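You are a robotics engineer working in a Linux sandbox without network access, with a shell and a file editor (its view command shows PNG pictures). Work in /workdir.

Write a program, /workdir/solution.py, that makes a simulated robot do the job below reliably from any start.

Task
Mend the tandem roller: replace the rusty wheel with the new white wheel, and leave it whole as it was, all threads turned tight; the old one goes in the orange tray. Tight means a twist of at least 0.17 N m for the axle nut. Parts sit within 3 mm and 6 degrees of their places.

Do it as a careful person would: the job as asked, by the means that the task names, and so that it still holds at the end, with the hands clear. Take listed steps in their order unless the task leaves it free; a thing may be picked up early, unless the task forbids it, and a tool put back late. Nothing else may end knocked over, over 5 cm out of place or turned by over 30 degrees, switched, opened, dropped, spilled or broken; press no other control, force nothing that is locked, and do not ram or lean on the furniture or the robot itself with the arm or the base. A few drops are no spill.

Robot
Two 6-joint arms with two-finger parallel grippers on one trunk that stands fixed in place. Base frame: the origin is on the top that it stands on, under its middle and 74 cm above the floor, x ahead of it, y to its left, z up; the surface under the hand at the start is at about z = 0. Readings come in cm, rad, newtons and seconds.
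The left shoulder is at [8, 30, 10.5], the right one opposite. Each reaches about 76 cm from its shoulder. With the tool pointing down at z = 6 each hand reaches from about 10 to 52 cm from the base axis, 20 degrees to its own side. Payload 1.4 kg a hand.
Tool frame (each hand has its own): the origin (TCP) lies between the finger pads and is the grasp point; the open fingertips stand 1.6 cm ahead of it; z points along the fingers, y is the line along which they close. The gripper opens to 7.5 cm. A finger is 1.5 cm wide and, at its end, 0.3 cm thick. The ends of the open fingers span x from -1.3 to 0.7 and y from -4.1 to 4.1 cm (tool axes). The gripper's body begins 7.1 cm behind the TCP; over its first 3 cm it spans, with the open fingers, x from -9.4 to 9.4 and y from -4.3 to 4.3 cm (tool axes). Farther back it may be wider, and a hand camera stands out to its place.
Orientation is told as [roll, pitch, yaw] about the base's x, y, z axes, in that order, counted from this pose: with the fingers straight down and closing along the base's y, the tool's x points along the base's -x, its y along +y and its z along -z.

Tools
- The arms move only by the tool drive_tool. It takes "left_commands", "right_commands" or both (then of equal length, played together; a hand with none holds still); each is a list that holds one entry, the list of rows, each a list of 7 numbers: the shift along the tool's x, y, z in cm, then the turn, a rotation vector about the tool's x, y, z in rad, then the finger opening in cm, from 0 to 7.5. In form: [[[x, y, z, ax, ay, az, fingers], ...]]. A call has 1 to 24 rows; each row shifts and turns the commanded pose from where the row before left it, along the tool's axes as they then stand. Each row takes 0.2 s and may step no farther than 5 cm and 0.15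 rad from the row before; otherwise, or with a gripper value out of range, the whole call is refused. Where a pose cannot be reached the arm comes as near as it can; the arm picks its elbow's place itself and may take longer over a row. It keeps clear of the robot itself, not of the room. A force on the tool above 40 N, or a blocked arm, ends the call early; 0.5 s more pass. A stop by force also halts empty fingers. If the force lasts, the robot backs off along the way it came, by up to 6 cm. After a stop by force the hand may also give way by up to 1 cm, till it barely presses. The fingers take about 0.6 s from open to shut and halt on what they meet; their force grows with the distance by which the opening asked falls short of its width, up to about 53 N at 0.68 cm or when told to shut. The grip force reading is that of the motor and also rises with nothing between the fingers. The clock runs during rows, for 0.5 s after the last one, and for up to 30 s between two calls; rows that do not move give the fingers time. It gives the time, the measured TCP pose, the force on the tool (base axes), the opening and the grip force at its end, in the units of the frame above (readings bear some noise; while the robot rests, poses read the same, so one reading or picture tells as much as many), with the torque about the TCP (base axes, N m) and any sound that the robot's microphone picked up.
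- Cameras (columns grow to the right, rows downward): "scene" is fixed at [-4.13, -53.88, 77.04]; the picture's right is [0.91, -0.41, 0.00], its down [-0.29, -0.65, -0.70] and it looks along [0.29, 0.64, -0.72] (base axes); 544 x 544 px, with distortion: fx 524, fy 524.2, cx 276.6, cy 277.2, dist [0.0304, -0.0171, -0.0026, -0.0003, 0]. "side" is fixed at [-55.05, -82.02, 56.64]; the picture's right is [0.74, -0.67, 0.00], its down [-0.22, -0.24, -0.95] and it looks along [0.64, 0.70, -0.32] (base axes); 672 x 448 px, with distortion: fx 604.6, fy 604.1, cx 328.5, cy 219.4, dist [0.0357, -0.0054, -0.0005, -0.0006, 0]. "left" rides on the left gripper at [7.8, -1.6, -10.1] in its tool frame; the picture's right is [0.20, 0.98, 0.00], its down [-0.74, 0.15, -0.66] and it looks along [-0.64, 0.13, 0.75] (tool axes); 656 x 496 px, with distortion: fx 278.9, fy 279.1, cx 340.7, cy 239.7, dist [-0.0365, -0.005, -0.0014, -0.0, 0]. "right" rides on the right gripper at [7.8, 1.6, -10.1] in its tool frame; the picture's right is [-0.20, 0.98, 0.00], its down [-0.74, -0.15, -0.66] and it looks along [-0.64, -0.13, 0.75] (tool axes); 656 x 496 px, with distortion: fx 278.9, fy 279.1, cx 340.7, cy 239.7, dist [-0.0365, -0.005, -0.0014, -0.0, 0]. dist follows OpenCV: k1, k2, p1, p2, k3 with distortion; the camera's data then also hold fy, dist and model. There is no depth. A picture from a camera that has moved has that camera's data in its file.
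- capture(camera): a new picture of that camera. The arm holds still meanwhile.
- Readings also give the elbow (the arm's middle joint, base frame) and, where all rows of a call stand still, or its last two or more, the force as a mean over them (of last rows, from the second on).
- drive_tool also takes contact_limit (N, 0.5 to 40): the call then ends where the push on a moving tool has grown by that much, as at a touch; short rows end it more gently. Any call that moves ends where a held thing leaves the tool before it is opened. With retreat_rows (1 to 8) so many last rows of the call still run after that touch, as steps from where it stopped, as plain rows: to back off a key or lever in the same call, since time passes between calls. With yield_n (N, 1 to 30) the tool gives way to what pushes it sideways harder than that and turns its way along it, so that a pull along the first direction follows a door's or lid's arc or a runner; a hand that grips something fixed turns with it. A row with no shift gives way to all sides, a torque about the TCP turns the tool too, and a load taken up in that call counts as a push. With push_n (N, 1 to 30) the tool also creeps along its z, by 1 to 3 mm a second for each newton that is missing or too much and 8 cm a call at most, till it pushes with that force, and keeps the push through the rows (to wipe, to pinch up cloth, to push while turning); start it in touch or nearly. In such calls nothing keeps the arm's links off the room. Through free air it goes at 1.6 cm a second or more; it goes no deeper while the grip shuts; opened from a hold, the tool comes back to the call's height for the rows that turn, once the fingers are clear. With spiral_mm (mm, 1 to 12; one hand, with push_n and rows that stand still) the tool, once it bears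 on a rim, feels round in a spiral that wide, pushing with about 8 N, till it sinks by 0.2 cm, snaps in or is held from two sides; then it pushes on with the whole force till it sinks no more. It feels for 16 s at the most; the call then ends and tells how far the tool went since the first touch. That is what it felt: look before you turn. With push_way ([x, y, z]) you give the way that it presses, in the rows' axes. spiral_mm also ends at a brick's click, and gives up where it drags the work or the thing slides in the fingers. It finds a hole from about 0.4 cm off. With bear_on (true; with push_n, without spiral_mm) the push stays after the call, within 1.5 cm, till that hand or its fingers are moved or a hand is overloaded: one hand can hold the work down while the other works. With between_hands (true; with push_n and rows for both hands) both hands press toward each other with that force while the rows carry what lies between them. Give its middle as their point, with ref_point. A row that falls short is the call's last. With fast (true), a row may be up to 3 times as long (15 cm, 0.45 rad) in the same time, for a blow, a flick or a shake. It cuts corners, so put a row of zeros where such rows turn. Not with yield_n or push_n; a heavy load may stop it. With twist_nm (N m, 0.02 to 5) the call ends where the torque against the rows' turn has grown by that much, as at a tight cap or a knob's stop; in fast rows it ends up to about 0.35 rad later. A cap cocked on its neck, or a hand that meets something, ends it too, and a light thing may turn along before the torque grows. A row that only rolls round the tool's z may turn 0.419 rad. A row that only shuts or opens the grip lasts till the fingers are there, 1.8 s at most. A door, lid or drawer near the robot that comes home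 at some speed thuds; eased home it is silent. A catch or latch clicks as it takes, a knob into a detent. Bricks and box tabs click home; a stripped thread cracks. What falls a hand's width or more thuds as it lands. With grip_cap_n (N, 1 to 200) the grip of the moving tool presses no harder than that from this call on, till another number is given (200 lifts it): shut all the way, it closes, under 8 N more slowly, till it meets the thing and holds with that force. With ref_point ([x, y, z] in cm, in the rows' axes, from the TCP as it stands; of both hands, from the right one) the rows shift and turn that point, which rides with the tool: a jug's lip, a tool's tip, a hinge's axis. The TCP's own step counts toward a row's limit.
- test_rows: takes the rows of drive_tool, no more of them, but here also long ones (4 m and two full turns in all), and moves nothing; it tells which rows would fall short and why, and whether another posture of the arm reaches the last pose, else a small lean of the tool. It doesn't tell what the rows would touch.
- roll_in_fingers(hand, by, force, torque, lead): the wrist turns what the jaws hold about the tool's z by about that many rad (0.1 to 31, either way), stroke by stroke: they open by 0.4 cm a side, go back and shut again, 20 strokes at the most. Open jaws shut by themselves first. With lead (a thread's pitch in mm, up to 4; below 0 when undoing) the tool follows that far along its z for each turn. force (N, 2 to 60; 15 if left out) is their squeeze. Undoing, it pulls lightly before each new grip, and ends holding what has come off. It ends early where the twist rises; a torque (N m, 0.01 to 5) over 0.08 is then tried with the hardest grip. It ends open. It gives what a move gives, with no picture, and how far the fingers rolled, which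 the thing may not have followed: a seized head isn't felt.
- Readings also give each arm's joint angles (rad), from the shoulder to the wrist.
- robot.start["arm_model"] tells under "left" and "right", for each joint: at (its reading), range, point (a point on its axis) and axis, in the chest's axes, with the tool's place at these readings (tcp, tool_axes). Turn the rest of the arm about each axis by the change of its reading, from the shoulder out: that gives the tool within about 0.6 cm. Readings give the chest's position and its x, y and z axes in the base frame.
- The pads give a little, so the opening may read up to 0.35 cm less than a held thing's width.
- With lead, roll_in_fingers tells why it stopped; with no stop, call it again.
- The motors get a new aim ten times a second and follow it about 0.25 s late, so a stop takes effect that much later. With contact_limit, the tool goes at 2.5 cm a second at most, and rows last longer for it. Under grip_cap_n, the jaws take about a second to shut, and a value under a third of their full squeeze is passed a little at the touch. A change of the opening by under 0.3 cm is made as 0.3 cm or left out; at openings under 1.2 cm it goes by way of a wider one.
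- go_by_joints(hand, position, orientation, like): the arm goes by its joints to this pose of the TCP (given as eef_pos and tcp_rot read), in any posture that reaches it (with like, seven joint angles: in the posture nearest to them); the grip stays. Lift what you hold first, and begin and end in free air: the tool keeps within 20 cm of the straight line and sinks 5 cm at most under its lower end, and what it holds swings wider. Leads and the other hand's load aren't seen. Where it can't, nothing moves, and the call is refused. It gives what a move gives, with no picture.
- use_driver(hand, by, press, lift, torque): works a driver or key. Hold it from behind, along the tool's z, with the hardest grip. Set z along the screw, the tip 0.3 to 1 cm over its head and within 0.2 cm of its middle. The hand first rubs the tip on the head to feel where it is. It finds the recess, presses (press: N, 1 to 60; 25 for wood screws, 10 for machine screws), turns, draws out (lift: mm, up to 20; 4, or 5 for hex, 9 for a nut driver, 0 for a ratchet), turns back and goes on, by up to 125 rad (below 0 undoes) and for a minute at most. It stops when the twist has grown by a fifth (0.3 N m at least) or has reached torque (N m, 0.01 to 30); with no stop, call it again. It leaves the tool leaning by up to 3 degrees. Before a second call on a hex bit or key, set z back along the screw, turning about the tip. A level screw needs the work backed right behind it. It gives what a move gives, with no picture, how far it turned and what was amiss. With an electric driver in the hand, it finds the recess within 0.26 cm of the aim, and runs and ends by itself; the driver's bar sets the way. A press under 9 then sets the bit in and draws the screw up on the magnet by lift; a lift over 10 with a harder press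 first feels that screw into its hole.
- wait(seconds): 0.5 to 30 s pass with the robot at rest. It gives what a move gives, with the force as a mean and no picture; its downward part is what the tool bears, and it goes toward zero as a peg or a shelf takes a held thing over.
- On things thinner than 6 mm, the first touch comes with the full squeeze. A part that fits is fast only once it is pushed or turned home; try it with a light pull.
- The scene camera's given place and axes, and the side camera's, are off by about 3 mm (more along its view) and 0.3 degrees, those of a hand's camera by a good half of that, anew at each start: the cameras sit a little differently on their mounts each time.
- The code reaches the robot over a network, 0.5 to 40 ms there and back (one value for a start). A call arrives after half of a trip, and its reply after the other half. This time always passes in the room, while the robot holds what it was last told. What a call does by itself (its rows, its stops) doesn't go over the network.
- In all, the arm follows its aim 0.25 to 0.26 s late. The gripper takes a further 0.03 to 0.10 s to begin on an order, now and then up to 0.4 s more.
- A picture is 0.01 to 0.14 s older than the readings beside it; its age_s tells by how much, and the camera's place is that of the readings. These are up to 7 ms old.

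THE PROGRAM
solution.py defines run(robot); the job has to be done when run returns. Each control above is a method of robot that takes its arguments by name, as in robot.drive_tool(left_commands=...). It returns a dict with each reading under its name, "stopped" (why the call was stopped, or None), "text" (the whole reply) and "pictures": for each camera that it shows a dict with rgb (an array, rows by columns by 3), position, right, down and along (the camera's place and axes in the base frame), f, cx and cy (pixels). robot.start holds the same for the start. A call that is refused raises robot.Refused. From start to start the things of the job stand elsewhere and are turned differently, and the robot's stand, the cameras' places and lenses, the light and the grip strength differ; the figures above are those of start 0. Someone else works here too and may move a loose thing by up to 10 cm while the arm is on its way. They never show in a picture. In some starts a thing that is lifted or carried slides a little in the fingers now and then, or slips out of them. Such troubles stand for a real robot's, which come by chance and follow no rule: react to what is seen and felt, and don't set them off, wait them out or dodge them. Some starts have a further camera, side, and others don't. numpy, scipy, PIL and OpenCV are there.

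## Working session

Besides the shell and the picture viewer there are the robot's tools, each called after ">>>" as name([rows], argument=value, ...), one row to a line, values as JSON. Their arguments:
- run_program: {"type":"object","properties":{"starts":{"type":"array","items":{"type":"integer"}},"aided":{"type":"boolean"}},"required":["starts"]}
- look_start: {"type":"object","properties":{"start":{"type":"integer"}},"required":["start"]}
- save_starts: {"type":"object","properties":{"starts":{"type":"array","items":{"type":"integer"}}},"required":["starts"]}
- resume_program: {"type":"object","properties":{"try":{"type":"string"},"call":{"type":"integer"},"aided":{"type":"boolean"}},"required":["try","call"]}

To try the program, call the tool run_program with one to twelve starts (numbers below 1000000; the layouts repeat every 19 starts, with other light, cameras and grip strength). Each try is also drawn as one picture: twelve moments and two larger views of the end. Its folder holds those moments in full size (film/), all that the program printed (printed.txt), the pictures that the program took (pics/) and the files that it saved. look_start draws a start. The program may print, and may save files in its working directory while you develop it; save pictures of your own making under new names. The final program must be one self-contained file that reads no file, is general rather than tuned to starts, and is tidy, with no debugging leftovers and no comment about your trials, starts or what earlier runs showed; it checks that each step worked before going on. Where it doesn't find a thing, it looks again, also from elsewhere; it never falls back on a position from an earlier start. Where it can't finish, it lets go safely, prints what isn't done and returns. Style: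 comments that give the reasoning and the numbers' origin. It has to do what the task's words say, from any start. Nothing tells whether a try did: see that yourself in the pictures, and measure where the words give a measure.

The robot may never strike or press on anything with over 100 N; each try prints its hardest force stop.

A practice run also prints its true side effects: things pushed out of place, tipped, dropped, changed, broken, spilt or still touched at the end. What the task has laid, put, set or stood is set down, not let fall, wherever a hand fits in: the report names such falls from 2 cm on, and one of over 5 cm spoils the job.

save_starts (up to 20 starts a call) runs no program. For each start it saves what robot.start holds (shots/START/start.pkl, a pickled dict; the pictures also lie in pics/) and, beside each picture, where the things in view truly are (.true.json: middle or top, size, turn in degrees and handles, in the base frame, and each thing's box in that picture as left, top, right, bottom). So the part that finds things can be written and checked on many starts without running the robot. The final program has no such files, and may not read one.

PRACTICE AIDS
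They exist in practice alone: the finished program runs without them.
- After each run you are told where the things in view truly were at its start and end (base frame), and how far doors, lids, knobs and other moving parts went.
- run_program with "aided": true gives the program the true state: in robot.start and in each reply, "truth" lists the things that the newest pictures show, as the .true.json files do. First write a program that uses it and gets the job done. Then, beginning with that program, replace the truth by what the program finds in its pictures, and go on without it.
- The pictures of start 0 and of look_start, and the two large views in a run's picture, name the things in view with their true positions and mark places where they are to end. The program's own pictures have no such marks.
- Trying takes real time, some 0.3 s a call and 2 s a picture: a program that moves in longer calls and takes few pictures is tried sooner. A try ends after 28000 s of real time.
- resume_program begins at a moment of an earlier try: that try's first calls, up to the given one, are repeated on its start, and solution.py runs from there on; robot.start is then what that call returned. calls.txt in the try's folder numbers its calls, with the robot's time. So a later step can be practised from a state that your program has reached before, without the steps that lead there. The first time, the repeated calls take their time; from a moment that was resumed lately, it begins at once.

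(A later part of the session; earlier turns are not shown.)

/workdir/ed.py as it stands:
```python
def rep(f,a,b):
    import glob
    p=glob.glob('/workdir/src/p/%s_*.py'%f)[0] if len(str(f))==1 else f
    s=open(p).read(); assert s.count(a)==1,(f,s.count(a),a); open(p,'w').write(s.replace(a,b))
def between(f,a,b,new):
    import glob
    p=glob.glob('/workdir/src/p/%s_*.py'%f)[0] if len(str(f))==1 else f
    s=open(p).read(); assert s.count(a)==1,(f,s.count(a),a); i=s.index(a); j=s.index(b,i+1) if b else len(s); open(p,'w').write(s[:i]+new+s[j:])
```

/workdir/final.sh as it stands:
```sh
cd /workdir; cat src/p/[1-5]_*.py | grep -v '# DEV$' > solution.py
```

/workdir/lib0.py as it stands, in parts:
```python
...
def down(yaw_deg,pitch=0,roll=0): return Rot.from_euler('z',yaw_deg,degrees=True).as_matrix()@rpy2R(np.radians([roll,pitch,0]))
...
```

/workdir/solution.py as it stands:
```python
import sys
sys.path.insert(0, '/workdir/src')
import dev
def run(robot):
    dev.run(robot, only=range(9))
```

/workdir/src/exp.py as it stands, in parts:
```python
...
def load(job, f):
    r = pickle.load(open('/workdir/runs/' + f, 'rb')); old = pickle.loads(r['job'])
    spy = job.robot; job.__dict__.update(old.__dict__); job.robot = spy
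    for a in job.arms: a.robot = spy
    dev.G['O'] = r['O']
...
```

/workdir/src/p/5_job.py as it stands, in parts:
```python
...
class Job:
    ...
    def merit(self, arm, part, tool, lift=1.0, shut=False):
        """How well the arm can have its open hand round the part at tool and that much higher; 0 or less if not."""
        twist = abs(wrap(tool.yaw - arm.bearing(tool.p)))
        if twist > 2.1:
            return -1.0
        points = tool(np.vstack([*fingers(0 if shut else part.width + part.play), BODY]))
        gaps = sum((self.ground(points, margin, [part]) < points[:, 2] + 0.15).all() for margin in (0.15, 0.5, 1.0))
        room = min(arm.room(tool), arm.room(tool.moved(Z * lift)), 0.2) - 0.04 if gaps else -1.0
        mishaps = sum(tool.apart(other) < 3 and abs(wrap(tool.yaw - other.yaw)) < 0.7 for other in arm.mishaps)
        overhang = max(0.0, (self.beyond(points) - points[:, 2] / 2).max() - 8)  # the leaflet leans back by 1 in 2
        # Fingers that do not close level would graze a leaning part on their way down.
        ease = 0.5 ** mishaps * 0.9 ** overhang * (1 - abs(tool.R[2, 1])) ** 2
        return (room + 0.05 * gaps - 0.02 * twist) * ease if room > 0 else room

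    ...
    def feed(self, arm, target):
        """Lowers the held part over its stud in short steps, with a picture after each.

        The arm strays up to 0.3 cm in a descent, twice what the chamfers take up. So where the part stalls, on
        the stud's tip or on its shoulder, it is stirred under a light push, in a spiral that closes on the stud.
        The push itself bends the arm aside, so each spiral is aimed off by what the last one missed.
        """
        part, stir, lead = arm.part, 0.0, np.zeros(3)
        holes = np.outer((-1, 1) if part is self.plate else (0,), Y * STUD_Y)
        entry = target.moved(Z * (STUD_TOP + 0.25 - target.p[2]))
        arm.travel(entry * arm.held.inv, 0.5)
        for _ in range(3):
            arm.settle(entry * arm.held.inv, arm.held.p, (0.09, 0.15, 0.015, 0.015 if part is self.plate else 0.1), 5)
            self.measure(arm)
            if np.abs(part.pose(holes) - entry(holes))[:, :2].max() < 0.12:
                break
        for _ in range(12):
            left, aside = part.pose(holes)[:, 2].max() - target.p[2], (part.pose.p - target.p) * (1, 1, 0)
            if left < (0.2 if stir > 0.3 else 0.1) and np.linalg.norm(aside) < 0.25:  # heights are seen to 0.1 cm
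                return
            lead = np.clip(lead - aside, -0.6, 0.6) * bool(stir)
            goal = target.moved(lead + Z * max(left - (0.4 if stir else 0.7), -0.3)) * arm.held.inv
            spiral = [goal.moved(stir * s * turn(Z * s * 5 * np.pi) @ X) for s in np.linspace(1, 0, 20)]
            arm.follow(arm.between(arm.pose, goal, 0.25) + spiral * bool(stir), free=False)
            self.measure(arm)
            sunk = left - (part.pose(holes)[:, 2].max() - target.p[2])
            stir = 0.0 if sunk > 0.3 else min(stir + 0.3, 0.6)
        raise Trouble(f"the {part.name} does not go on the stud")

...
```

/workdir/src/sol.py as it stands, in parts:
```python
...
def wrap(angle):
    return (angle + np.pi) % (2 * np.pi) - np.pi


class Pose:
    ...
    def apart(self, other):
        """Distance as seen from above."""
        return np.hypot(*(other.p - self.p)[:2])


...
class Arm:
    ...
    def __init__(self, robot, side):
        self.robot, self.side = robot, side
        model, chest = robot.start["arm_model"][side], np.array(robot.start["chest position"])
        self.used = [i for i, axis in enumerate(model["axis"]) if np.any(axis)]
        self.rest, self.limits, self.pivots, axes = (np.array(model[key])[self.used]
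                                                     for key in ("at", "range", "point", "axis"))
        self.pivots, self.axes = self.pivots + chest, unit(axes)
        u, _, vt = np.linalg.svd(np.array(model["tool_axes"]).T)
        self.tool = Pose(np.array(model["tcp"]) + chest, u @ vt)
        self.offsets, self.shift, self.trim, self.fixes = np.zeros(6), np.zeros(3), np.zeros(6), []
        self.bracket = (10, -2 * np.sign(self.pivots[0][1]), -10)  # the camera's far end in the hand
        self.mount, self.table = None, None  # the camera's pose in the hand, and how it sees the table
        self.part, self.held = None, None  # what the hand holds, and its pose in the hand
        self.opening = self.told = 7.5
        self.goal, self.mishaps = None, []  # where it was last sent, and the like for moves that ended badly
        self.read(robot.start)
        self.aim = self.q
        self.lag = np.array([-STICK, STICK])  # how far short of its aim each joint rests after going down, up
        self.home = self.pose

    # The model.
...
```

```bash
cd /workdir; sed -n '/STEP 8/,$p' runs/048_start418/log.txt | cut -c1-215 | head -125; python - <<'EOF'
import pickle
f=open('runs/048_start418/calls.pkl','rb')
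try:
    while 1:
        c=pickle.load(f)
        t=[l for l in c['r']['text'].split('\n') if 'out of reach' in l]
        if t: print(c['n'],t,c['r']['left_joint angles'])
except EOFError: pass
EOF
```

```text
[191 405s] === STEP 8 put the new wheel on real 704s
[191 405s] go left [-14.82  22.22   1.79] -90 tilt 0
[191 405s] go right [  7.58 -30.92  12.14] 0 tilt 1
[192 407s]    travel [ -0.23 -23.57   6.48] -> [ -0.21 -23.51   6.47] yaw 15 tilt 0.3 w 6.34 g 0.1 F [0.0, -0.8, -2.5] T -0.02
[196 415s] look left 11 1.0 NOFIX [0. 0. 0.] [0. 0. 0.] at [-14.84  22.06   4.38] yaw -90 tilt 0.4 w 6.27
[196 415s]    seen1 new white wheel 83 0.94 [-14.69  22.29  -0.07] tilt 0.5 yaw -0.0 1.0 true [-14.8  22.2   0. ] tilt 0 yaw -49.0
[197 417s] !! ["left hand out of reach, approached as far as the arm can: row 6 (row 6: the arm would meet the robot's body; s"]
[197 417s] PRINT Trouble: a move of the left hand fell short.
[197 417s] RECOVER left None
[198 418s]    jaws 7.47 [-14.77  22.14   4.2 ] yaw -64 tilt 0.6 w 7.48 g 0.1 F [-1.9, 1.2, -1.4] T 0.01
[198 418s] go left [-14.69  22.29   1.73] 30 tilt 0
[199 420s] !! ["left hand out of reach, approached as far as the arm can: row 2 (row 2: the arm would meet the robot's body; s"]
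[199 420s] PRINT Trouble: a move of the left hand fell short.
[199 420s] RECOVER left None
[200 421s]    jaws 7.47 [-14.75  22.13   4.21] yaw -64 tilt 0.4 w 7.48 g 0.1 F [-2.2, 0.4, -1.4] T -0.01
[200 421s] go left [-14.69  22.29   1.73] 30 tilt 0
[201 422s] !! ["left hand out of reach, approached as far as the arm can: row 2 (row 2: the arm would meet the robot's body; s"]
[201 422s] PRINT Trouble: a move of the left hand fell short.
[201 422s] RECOVER left None
[202 423s]    jaws 7.47 [-14.73  22.11   4.22] yaw -64 tilt 0.4 w 7.48 g 0.0 F [-1.7, 2.0, -1.1] T -0.05
[202 423s] go left [-14.69  22.29   1.73] -90 tilt 0
[204 425s] look left 10 1.0 NOFIX [0. 0. 0.] [0. 0. 0.] at [-14.1   21.91   4.66] yaw -89 tilt 1.9 w 6.27
[204 425s]    seen1 new white wheel 82 0.93 [-14.73  22.35  -0.06] tilt 0.5 yaw -0.0 1.0 true [-14.8  22.2   0. ] tilt 0 yaw -49.0
[205 426s]    travel [-14.73  22.35   4.66] -> [-14.34  22.16   4.72] yaw -89 tilt 0.9 w 6.27 g 0.0 F [1.4, 0.1, -0.6] T 0.03
[206 428s]    travel [-14.73  22.35   1.74] -> [-14.34  22.12   1.5 ] yaw -90 tilt 0.2 w 6.27 g 0.1 F [0.1, -0.2, 1.4] T 0.03
[212 433s]    settle 1.5 calls 6
[213 434s]    jaws 3.8 [-14.51  22.19   1.72] yaw -90 tilt 0.2 w 4.61 g 43.5 F [-0.8, 1.2, 0.5] T 0.0
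[214 435s]    travel [-14.51  22.19   2.99] -> [-14.03  21.85   3.14] yaw -90 tilt 1.4 w 4.61 g 43.8 F [-0.8, -0.1, -3.3] T 0.03
[215 435s] look left 0 0.0 NOFIX [0. 0. 0.] [0. 0. 0.] at [-14.03  21.85   3.14] yaw -90 tilt 1.4 w 4.61
[215 435s]    held new white wheel 69 0.78 [-14.    22.01   1.36] tilt 1.3 yaw -89.7 [0.19 0.   1.77] x [ 0.03  0.   -0.01  0.    0.03 -0.  ] true [-14.2  21.8   1.4] tilt 1 yaw -48.0
[215 435s] go left [ 0.07 -3.49  3.38] 60 tilt 2
[218 442s] look left 115 1.0 corr [ 0.06  0.08 -0.02] [ 0.4  0.2 -0. ] at [ 0.91 -3.37  8.  ] yaw 61 tilt 2.6 w 4.59
[218 442s]    held new white wheel 76 0.86 [ 0.85 -3.51  6.28] tilt 1.3 yaw 60.9 [ 0.23 -0.01  1.71] x [ 0.04 -0.01 -0.06  0.   -0.01 -0.  ] true [ 0.8 -3.4  6.2] tilt 2 yaw 103.0
[219 444s]    travel [ 0.09 -3.43  6.51] -> [ 0.66 -3.29  6.43] yaw 61 tilt 2.1 w 4.59 g 42.7 F [4.8, -5.1, -0.3] T 0.06
[224 448s]    settle 2.98 calls 5
[225 448s] look left 120 1.0 corr [-0.07 -0.   -0.02] [0.  0.2 0. ] at [ 0.25 -3.29  6.44] yaw 57 tilt 1.5 w 4.59
[225 448s]    held new white wheel 76 0.86 [ 0.15 -3.44  4.72] tilt 0.3 yaw 56.6 [ 0.23 -0.02  1.71] x [-0. -0.  0.  0. -0. -0.] true [ 0.1 -3.4  4.6] tilt 1 yaw 99.0
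[230 452s]    settle 2.64 calls 5
[231 452s] look left 119 1.0 corr [-0.   -0.01 -0.03] [-0.  0.  0.] at [ 0.3  -3.33  6.46] yaw 57 tilt 1.4 w 4.59
[231 452s]    held new white wheel 77 0.88 [ 0.2  -3.49  4.74] tilt 0.2 yaw 57.1 [ 0.23 -0.02  1.71] x [ 0.   -0.   -0.01  0.   -0.   -0.  ] true [ 0.2 -3.4  4.7] tilt 1 yaw 99.0
[236 455s]    settle 4.35 calls 5
[237 455s] look left 120 0.99 corr [ 0.   -0.07  0.02] [-0. -0. -0.] at [ 0.48 -3.52  6.77] yaw 57 tilt 1.3 w 4.59
[237 455s]    held new white wheel 76 0.86 [ 0.39 -3.7   5.06] tilt 0.5 yaw 56.6 [ 0.24 -0.02  1.71] x [ 0. -0. -0.  0.  0. -0.] true [ 0.4 -3.6  5. ] tilt 2 yaw 99.0
[239 457s] look left 114 1.0 corr [ 0.04  0.08 -0.01] [ 0.1  0.1 -0.1] at [ 0.59 -3.54  6.35] yaw 61 tilt 1.4 w 4.59
[239 457s]    held new white wheel 80 0.91 [ 0.52 -3.71  4.63] tilt 0.4 yaw 60.8 [ 0.22 -0.01  1.72] x [-0.01  0.    0.01  0.   -0.   -0.  ] true [ 0.5 -3.6  4.6] tilt 1 yaw 103.0
[241 459s] look left 113 1.0 corr [0.02 0.02 0.01] [ 0.  -0.1  0.2] at [ 0.59 -3.54  6.36] yaw 61 tilt 1.3 w 4.59
[241 459s]    held new white wheel 78 0.89 [ 0.51 -3.72  4.64] tilt 0.8 yaw 60.7 [ 0.23 -0.01  1.71] x [ 0.01  0.   -0.01 -0.    0.    0.  ] true [ 0.5 -3.6  4.5] tilt 2 yaw 103.0
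[244 465s] look left 107 1.0 corr [-0.15 -0.09 -0.02] [-0.1  0.1 -0.3] at [ 0.07 -3.25  5.98] yaw 61 tilt 1.2 w 4.59
[244 465s]    held new white wheel 78 0.89 [-0.02 -3.41  4.26] tilt 0.4 yaw 60.9 [ 0.22 -0.01  1.72] x [-0.01  0.01  0.01 -0.   -0.01  0.  ] true [ 0.  -3.3  4.2] tilt 1 yaw 103.0
[246 467s] look left 111 0.99 corr [-0.03 -0.05  0.08] [-0.1 -0.1 -0.1] at [ 0.33 -3.54  5.59] yaw 60 tilt 1.2 w 4.59
[246 467s]    held new white wheel 76 0.86 [ 0.25 -3.72  3.88] tilt 0.7 yaw 60.1 [ 0.23 -0.01  1.71] x [ 0.01 -0.01 -0.01  0.    0.01 -0.  ] true [ 0.2 -3.6  3.8] tilt 2 yaw 102.0
[248 468s] look left 109 1.0 corr [-0.03 -0.03 -0.  ] [-0.1  0.1  0. ] at [ 0.33 -3.5   5.06] yaw 61 tilt 1.3 w 4.59
[248 468s]    held new white wheel 78 0.89 [ 0.25 -3.66  3.34] tilt 0.3 yaw 60.6 [ 0.22 -0.01  1.72] x [-0.01  0.    0.01  0.   -0.   -0.  ] true [ 0.3 -3.6  3.3] tilt 1 yaw 103.0
[250 469s] look left 108 0.99 corr [0.03 0.09 0.02] [ 0.  -0.   0.1] at [ 0.33 -3.5   5.06] yaw 61 tilt 1.3 w 4.59
[250 469s]    held new white wheel 77 0.88 [ 0.25 -3.67  3.34] tilt 0.3 yaw 60.6 [ 0.22 -0.01  1.72] x [-0.  0.  0.  0. -0. -0.] true [ 0.3 -3.6  3.3] tilt 1 yaw 103.0
[253 475s] look left 106 1.0 corr [-0.02 -0.04 -0.08] [ 0.   0.  -0.1] at [ 0.34 -3.44  5.06] yaw 61 tilt 0.8 w 4.59
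[253 475s]    held new white wheel 77 0.88 [ 0.26 -3.62  3.34] tilt 0.3 yaw 60.9 [ 0.22 -0.01  1.72] x [-0.01  0.    0.    0.   -0.   -0.  ] true [ 0.3 -3.5  3.3] tilt 1 yaw 103.0
[256 482s] look left 107 0.99 corr [0.05 0.   0.02] [-0.  -0.   0.2] at [ 0.26 -3.49  5.06] yaw 61 tilt 1.2 w 4.59
[256 482s]    held new white wheel 77 0.88 [ 0.2  -3.68  3.34] tilt 1.0 yaw 60.9 [ 0.22 -0.01  1.72] x [ 0.01 -0.   -0.01  0.    0.   -0.  ] true [ 0.2 -3.6  3.2] tilt 2 yaw 103.0
[259 488s] look left 102 0.99 corr [0.08 0.08 0.  ] [ 0.  -0.   0.2] at [ 0.07 -3.45  4.61] yaw 61 tilt 0.8 w 4.59
[259 488s]    held new white wheel 79 0.9 [-0.01 -3.63  2.89] tilt 0.6 yaw 61.1 [ 0.22 -0.01  1.72] x [-0. -0.  0.  0.  0. -0.] true [ 0.  -3.5  2.8] tilt 1 yaw 103.0
[261 489s] look left 102 0.99 corr [-0.12 -0.09  0.04] [-0.   0.2 -0.2] at [ 0.11 -3.48  4.07] yaw 60 tilt 0.9 w 4.59
[261 489s]    held new white wheel 79 0.9 [ 0.01 -3.66  2.35] tilt 0.2 yaw 60.4 [ 0.23 -0.01  1.71] x [ 0. -0. -0.  0.  0. -0.] true [ 0.  -3.6  2.3] tilt 1 yaw 103.0
[263 491s] look left 101 0.99 corr [0.03 0.01 0.03] [-0. -0. -0.] at [ 0.1  -3.49  3.64] yaw 60 tilt 0.9 w 4.59
[263 491s]    held new white wheel 78 0.89 [ 0.02 -3.66  1.9 ] tilt 0.4 yaw 60.2 [ 0.22 -0.02  1.74] x [-0.01 -0.    0.02  0.   -0.   -0.  ] true [ 0.  -3.6  1.8] tilt 1 yaw 102.0
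[265 492s] look left 102 1.0 corr [-0.09 -0.05  0.  ] [-0.  -0.1 -0.2] at [ 0.1  -3.48  3.52] yaw 60 tilt 0.9 w 4.59
[265 492s]    held new white wheel 78 0.89 [ 0.02 -3.64  1.76] tilt 0.4 yaw 60.2 [ 0.21 -0.02  1.76] x [-0.01 -0.    0.02  0.   -0.   -0.  ] true [ 0.  -3.6  1.7] tilt 1 yaw 102.0
[265 492s] PRINT Trouble: the new white wheel does not go on the stud.
[265 492s] RECOVER left new white wheel
[267 493s] overview scene
[268 493s] look left 101 0.99 corr [ 0.08  0.04 -0.07] [ 0.1 -0.   0.2] at [ 0.1  -3.48  3.51] yaw 60 tilt 0.8 w 4.59
[268 493s] spot new white wheel [ -9.67 -12.32   0.  ]
[268 493s] go left [ -9.62 -12.5    1.76] -75 tilt 1
[269 495s]    travel [ 0.1  -3.48  7.52] -> [ 0.11 -3.42  7.14] yaw 60 tilt 1.1 w 4.59 g 43.5 F [0.7, -0.2, -3.6] T -0.01
[270 496s]    travel [ 0.1  -3.48  7.82] -> [-0.   -3.5   7.52] yaw 60 tilt 1.1 w 4.59 g 43.4 F [1.3, -0.3, -2.5] T -0.04
[273 504s]    travel [ -9.82 -12.38   1.57] -> [ -9.84 -12.12   1.96] yaw -75 tilt 0.9 w 4.59 g 43.2 F [3.2, -7.3, 5.8] T 0.05
[274 505s]    jaws 6.3 [ -9.79 -12.07   1.97] yaw -75 tilt 0.7 w 6.29 g 0.0 F [-2.0, 6.0, -1.3] T 0.05
[275 507s]    travel [ -9.79 -12.07   4.64] -> [ -9.8  -12.12   4.91] yaw -75 tilt 1.2 w 6.29 g 0.0 F [-3.1, 8.5, -1.9] T -0.02
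[275 507s] go right [-11.83 -14.23   9.  ] 50 tilt 0
[275 507s] go left [ 7.81 28.05 11.39] 0 tilt 1
[276 508s]    travel [ -9.8  -12.12   5.5 ] -> [ -9.69 -12.27   5.75] yaw -75 tilt 1.7 w 6.29 g 0.0 F [-2.8, 7.1, -1.8] T 0.01
[281 519s] look right 79 0.91 corr [-0.08 -0.12 -0.05] [-0.1  0.1 -0.1] at [-12.06 -14.61   8.96] yaw 50 tilt 0.1 w 7.5
[281 519s]    seen1 new white wheel 86 0.98 [ -9.77 -11.95   0.06] tilt 0.3 yaw -75.0 1.0 true [ -9.7 -11.9   0. ] tilt 0 yaw -33.0
[281 519s]    seen5 new white wheel 86 0.98 [ -9.77 -11.95   0.06] tilt 0.3 yaw -75.0 1.0 true [ -9.7 -11.9   0. ] tilt 0 yaw -33.0
[281 519s] go right [ -9.77 -11.95   1.86] 45 tilt 0
[283 522s] look right 36 0.92 corr [0.08 0.17 0.01] [ 0.  -0.1  0.4] at [ -9.83 -12.07   4.23] yaw 45 tilt 0.4 w 6.3
[283 522s]    seen1 new white wheel 84 0.95 [ -9.72 -11.89  -0.02] tilt 0.4 yaw -75.0 1.0 true [ -9.7 -11.9   0. ] tilt 0 yaw -33.0
[283 522s]    seen5 new white wheel 85 0.97 [ -9.71 -11.89  -0.03] tilt 0.3 yaw 0.0 1.0 true [ -9.7 -11.9   0. ] tilt 0 yaw -33.0
[284 523s]    travel [ -9.71 -11.89   1.77] -> [ -9.87 -11.98   1.63] yaw 45 tilt 0.7 w 6.3 g 0.1 F [-0.5, 0.5, 2.3] T 0.03
[285 524s]    settle 0.84 calls 1
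[286 525s]    jaws 3.8 [ -9.76 -11.85   1.68] yaw 45 tilt 0.2 w 4.62 g 43.1 F [1.7, 2.4, 0.0] T 0.04
[287 526s]    travel [ -9.76 -11.85   2.91] -> [ -9.79 -11.98   2.87] yaw 45 tilt 0.3 w 4.62 g 43.6 F [0.0, 0.4, -3.2] T 0.0
[288 526s] look right 19 1.0 NOFIX [0. 0. 0.] [0. 0. 0.] at [ -9.79 -11.98   2.87] yaw 45 tilt 0.3 w 4.62
[288 526s]    held new white wheel 76 0.86 [ -9.76 -11.96   1.23] tilt 0.4 yaw 44.9 [-0.04 -0.    1.64] x [-0.03 -0.   -0.06 -0.    0.    0.  ] true [ -9.7 -11.9   1.2] tilt 0 yaw -33.0
[288 526s] go right [-0.02 -3.63  3.24] 60 tilt 0
[290 529s] look right 124 0.93 corr [-0.08 -0.08  0.09] [-0.2  0.2 -0.1] at [-0.32 -3.68  7.48] yaw 60 tilt 0.1 w 4.62
[290 529s]    held new white wheel 75 0.85 [-0.32 -3.67  5.87] tilt 0.3 yaw 60.5 [-0.01  0.    1.61] x [ 0.02  0.01 -0.03 -0.    0.01  0.  ] true [-0.3 -3.6  5.8] tilt 0 yaw -18.0
[291 530s]    travel [-0.01 -3.62  6.41] -> [-0.11 -3.63  6.19] yaw 61 tilt 0.2 w 4.62 g 43.2 F [0.0, 0.8, 0.5] T -0.05
[296 534s]    settle 0.99 calls 5
[297 534s] look right 126 0.98 corr [-0.01 -0.04 -0.07] [-0.2  0.1  0.1] at [-0.04 -3.71  6.19] yaw 62 tilt 0.1 w 4.62
[297 534s]    held new white wheel 75 0.85 [-0.04 -3.7   4.59] tilt 0.1 yaw 61.7 [-0.01  0.    1.61] x [ 0.    0.   -0.01  0.   -0.   -0.  ] true [ 0.  -3.6  4.5] tilt 0 yaw -16.0
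[299 535s] look right 116 0.92 corr [-0.01  0.04  0.14] [ 0.1  0.1 -0. ] at [-0.11 -3.62  5.27] yaw 60 tilt 0.2 w 4.62
[299 535s]    held new white wheel 74 0.84 [-0.11 -3.61  3.66] tilt 0.1 yaw 60.4 [-0.01  0.    1.61] x [ 0.    0.    0.01 -0.    0.    0.  ] true [-0.1 -3.6  3.6] tilt 1 yaw -18.0
[301 537s] look right 111 0.9 corr [-0. -0. -0.] [ 0.1  0.1 -0. ] at [-0.01 -3.64  4.36] yaw 60 tilt 0.1 w 4.62
[301 537s]    held new white wheel 79 0.9 [-0.02 -3.64  2.75] tilt 0.4 yaw 60.3 [-0.    0.01  1.61] x [ 0.01  0.   -0.01 -0.    0.    0.  ] true [ 0.  -3.6  2.7] tilt 0 yaw -18.0
[303 538s] look right 108 0.9 corr [ 0.07 -0.06 -0.03] [ 0.   0.1 -0.2] at [-0.08 -3.69  3.5 ] yaw 60 tilt 0.1 w 4.62
[303 538s]    held new white wheel 79 0.9 [-0.07 -3.68  1.86] tilt 0.2 yaw 60.2 [-0.02  0.    1.63] x [-0.02 -0.    0.03 -0.   -0.    0.  ] true [ 0.  -3.6  1.8] tilt 0 yaw -18.0
[305 540s] look right 106 0.9 corr [ 0.09 -0.1   0.07] [-0.1  0.  -0.2] at [-0.09 -3.7   3.31] yaw 60 tilt 0.1 w 4.62
[305 540s]    held new white wheel 80 0.91 [-0.07 -3.66  1.65] tilt 0.2 yaw 60.2 [-0.04 -0.    1.66] x [-0.03 -0.01  0.03 -0.   -0.    0.  ] true [ 0.  -3.6  1.6] tilt 1 yaw -18.0
[306 541s]    travel [-0.03 -3.63  3.06] -> [-0.11 -3.67  3.33] yaw 61 tilt 0.3 w 4.62 g 43.3 F [-1.2, -2.6, 2.4] T -0.06
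[307 542s]    jaws 6.3 [-0.1  -3.65  3.39] yaw 60 tilt 0.3 w 6.31 g 0.0 F [1.8, 1.9, 0.8] T 0.02
[308 544s]    travel [-0.1  -3.65  7.35] -> [-0.03 -3.66  6.98] yaw 60 tilt 0.3 w 6.31 g 0.0 F [-0.6, -0.8, -2.4] T 0.0
[309 544s]    travel [-0.1  -3.65  7.65] -> [-0.1  -3.61  7.54] yaw 60 tilt 0.3 w 6.31 g 0.0 F [-0.6, -0.5, -1.5] T 0.01
[310 544s] look right 134 0.98 corr [ 0.04 -0.01 -0.2 ] [-0.  -0.   0.2] at [-0.06 -3.62  7.34] yaw 61 tilt 0.3 w 6.31
[310 544s]    seen1 new white wheel 80 0.91 [-0.03 -3.66  1.62] tilt 0.4 yaw 60.6 1.0 true [ 0.  -3.6  1.6] tilt 0 yaw -18.0
[310 544s] go right [  7.58 -30.92  12.14] 0 tilt 1
[311 548s] PRINT done
[311 548s] cal [(array([-0.04,  0.07, -0.33]), np.float64(1.0)), (array([-0.12, -0.07,  0.17]), np.float64(0.9390243902439024))] real 961s
197 ["left hand out of reach, approached as far as the arm can: row 6 (row 6: the arm would meet the robot's body; short by 0.1 cm and 0.087 rad)"] [0.644, -0.307, 0.0, 2.412, 1.066, 1.567, -0.463]
199 ["left hand out of reach, approached as far as the arm can: row 2 (row 2: the arm would meet the robot's body; short by 0.6 cm and 0.122 rad)"] [0.644, -0.307, 0.0, 2.412, 1.065, 1.567, -0.457]
201 ["left hand out of reach, approached as far as the arm can: row 2 (row 2: the arm would meet the robot's body; short by 0.6 cm and 0.122 rad)"] [0.644, -0.307, 0.0, 2.41, 1.065, 1.567, -0.457]
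```

```bash
cd /workdir; sed -n '/STEP 8/,$p' runs/048_start422/log.txt | cut -c1-180 | head -16; grep -c . runs/048_start422/log.txt; grep " go " runs/048_start422/log.txt | cut -c1-80; python - <<'EOF'
import sys; sys.path.insert(0,'/workdir')
from ed import *
rep(5,'''        # Fingers that do not close level would graze a leaning part on their way down.
        ease = 0.5 ** mishaps * 0.9 ** overhang * (1 - abs(tool.R[2, 1])) ** 2
''','''        swing = abs(wrap(tool.yaw - arm.goal.yaw)) * (tool.apart(arm.goal) < 3)  # on the spot there may be no room
        # Fingers that do not close level would graze a leaning part on their way down.
        ease = 0.5 ** mishaps * 0.9 ** overhang * 0.75 ** swing * (1 - abs(tool.R[2, 1])) ** 2
''')
rep(5,"        for _ in range(12):\n            left, aside","        for _ in range(16):\n            left, aside")
rep(4,'''        self.goal, self.mishaps = None, []  # where it was last sent, and the like for moves that ended badly
''','''        self.mishaps = []  # the goals of moves that ended badly
''')
rep(4,'''        self.home = self.pose
''','''        self.home = self.goal = self.pose  # where it rests, and where it was last sent
''')
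EOF
grep -n "\.goal" src/p/*.py
```

```text
[137 286s] === STEP 8 put the new wheel on real 514s
[137 286s] go left [0.66 7.9  9.  ] -22 tilt 0
[137 286s] go right [  7.33 -40.63  12.2 ] 0 tilt 1
[138 287s]    travel [  0.11 -23.63   5.5 ] -> [  0.14 -23.61   5.5 ] yaw 45 tilt 1.1 w 6.34 g 0.0 F [1.2, 0.2, -1.8] T 0.0
[142 293s] look left 162 0.94 corr [0.02 0.06 0.14] [-0.1 -0.2  0.2] at [0.8  7.95 8.94] yaw -21 tilt 0.2 w 7.49
[142 293s]    seen1 new white wheel 88 1.0 [ 9.97  4.32 -0.09] tilt 0.1 yaw 0.0 1.0 true [10.   4.4  0. ] tilt 0 yaw -155.0
[142 293s] go left [9.97 4.32 1.71] -90 tilt 0
[144 298s] look left 35 0.6 corr [-0.06  0.03  0.02] [ 0.1  0.3 -0.1] at [9.98 4.44 4.19] yaw -90 tilt 0.3 w 6.29
[144 298s]    seen1 new white wheel 77 0.88 [ 9.82  4.29 -0.26] tilt 0.5 yaw 0.0 1.0 true [10.   4.4  0. ] tilt 0 yaw -155.0
[145 300s]    travel [9.82 4.29 1.54] -> [9.84 4.23 1.46] yaw -90 tilt 0.1 w 6.29 g 0.0 F [0.2, -0.2, 1.8] T -0.04
[146 301s]    jaws 3.8 [9.66 4.29 1.4 ] yaw -90 tilt 0.5 w 4.68 g 51.7 F [1.5, -0.3, 3.7] T -0.02
[147 302s]    travel [9.66 4.29 2.88] -> [9.64 4.36 2.36] yaw -90 tilt 1.1 w 4.68 g 51.1 F [0.5, 1.8, -3.6] T -0.01
[148 303s]    travel [9.66 4.29 3.18] -> [9.61 4.3  2.77] yaw -90 tilt 1.2 w 4.68 g 51.9 F [1.0, 0.7, -3.1] T -0.02
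[149 303s] look left 45 0.78 corr [ 0.13  0.03 -0.15] [ 0.1 -0.1  0.2] at [9.74 4.33 2.62] yaw -90 tilt 1.2 w 4.68
[149 303s]    held new white wheel 69 0.78 [9.71 4.35 0.96] tilt 1.8 yaw -89.6 [-0.   -0.    1.66] x [ 0.   -0.    0.    0.    0.02 -0.  ] true [9.8 4.4 1.2] tilt 1 yaw -155.0
[149 303s] go left [-0.01 -3.57  3.26] -60 tilt 1
209
[3 0s] go left [30.26 12.95 10.  ] -35 tilt 0
[7 5s] go left [ 7.01 18.18 10.88] 0 tilt 1
[10 9s] go right [-6.02 -9.35 10.  ] 57 tilt 0
[13 16s] go right [ -0.18 -25.04   9.  ] 31 tilt 0
[15 18s] go left [-2.46  1.72 10.  ] -35 tilt 0
[15 18s] go right [  7.33 -40.63  12.2 ] 0 tilt 1
[19 26s] go left [0.  3.6 5.6] -150 tilt 0
[48 116s] go left [-8.7   3.22  2.01] -45 tilt 1
[55 126s] go left [ 0.  -3.6  5.6] -160 tilt 0
[89 229s] go left [-8.59 -2.85  1.89] -45 tilt 1
[98 239s] go left [2.61 0.   5.4 ] -90 tilt 0
[109 249s] go left [-13.59   0.07   2.25] -90 tilt 0
[116 256s] go right [ -2.49 -25.18   9.  ] 34 tilt 0
[116 256s] go left [ 7.01 18.18 10.88] 0 tilt 1
[121 265s] go right [ 0.  -3.6  3.4] -60 tilt 0
[128 276s] go right [  0.19 -23.41   6.26] 30 tilt 1
[131 281s] go right [  0.12 -23.38   2.23] 45 tilt 2
[137 286s] go left [0.66 7.9  9.  ] -22 tilt 0
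[137 286s] go right [  7.33 -40.63  12.2 ] 0 tilt 1
[142 293s] go left [9.97 4.32 1.71] -90 tilt 0
[149 303s] go left [-0.01 -3.57  3.26] -60 tilt 1
[174 321s] go left [ 7.01 18.18 10.88] 0 tilt 1
src/p/4_arm.py:63:        self.home = self.goal = self.pose  # where it rests, and where it was last sent
src/p/5_job.py:71:        self.busy, arm.goal = arm, goal
src/p/5_job.py:277:        swing = abs(wrap(tool.yaw - arm.goal.yaw)) * (tool.apart(arm.goal) < 3)  # on the spot there may be no room
src/p/5_job.py:347:                arm.mishaps.append(arm.goal)
src/p/5_job.py:381:        pressed = arm.goal.moved(-0.7 * Z)  # 0.4 cm too deep: about 8 N
src/p/5_job.py:581:                    self.busy.mishaps.append(self.busy.goal)
```

```bash
cd /workdir && sh final.sh && wc solution.py && grep -n "DEV\|os\.\|open(" solution.py; awk 'length>120' solution.py | wc -l; diff tmp/solution_047.py solution.py
```

```text
 1702 11743 90672 solution.py
0
606c606
<         self.goal, self.mishaps = None, []  # where it was last sent, and the like for moves that ended badly
---
>         self.mishaps = []  # the goals of moves that ended badly
610c610
<         self.home = self.pose
---
>         self.home = self.goal = self.pose  # where it rests, and where it was last sent
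1126a1127,1128
>         overhang = max(0.0, (self.beyond(points) - points[:, 2] / 2).max() - 8)  # the leaflet leans back by 1 in 2
>         swing = abs(wrap(tool.yaw - arm.goal.yaw)) * (tool.apart(arm.goal) < 3)  # on the spot there may be no room
1128c1130
<         ease = 0.5 ** mishaps * (1 - abs(tool.R[2, 1])) ** 2
---
>         ease = 0.5 ** mishaps * 0.9 ** overhang * 0.75 ** swing * (1 - abs(tool.R[2, 1])) ** 2
1381c1383
<         for _ in range(12):
---
>         for _ in range(16):
```

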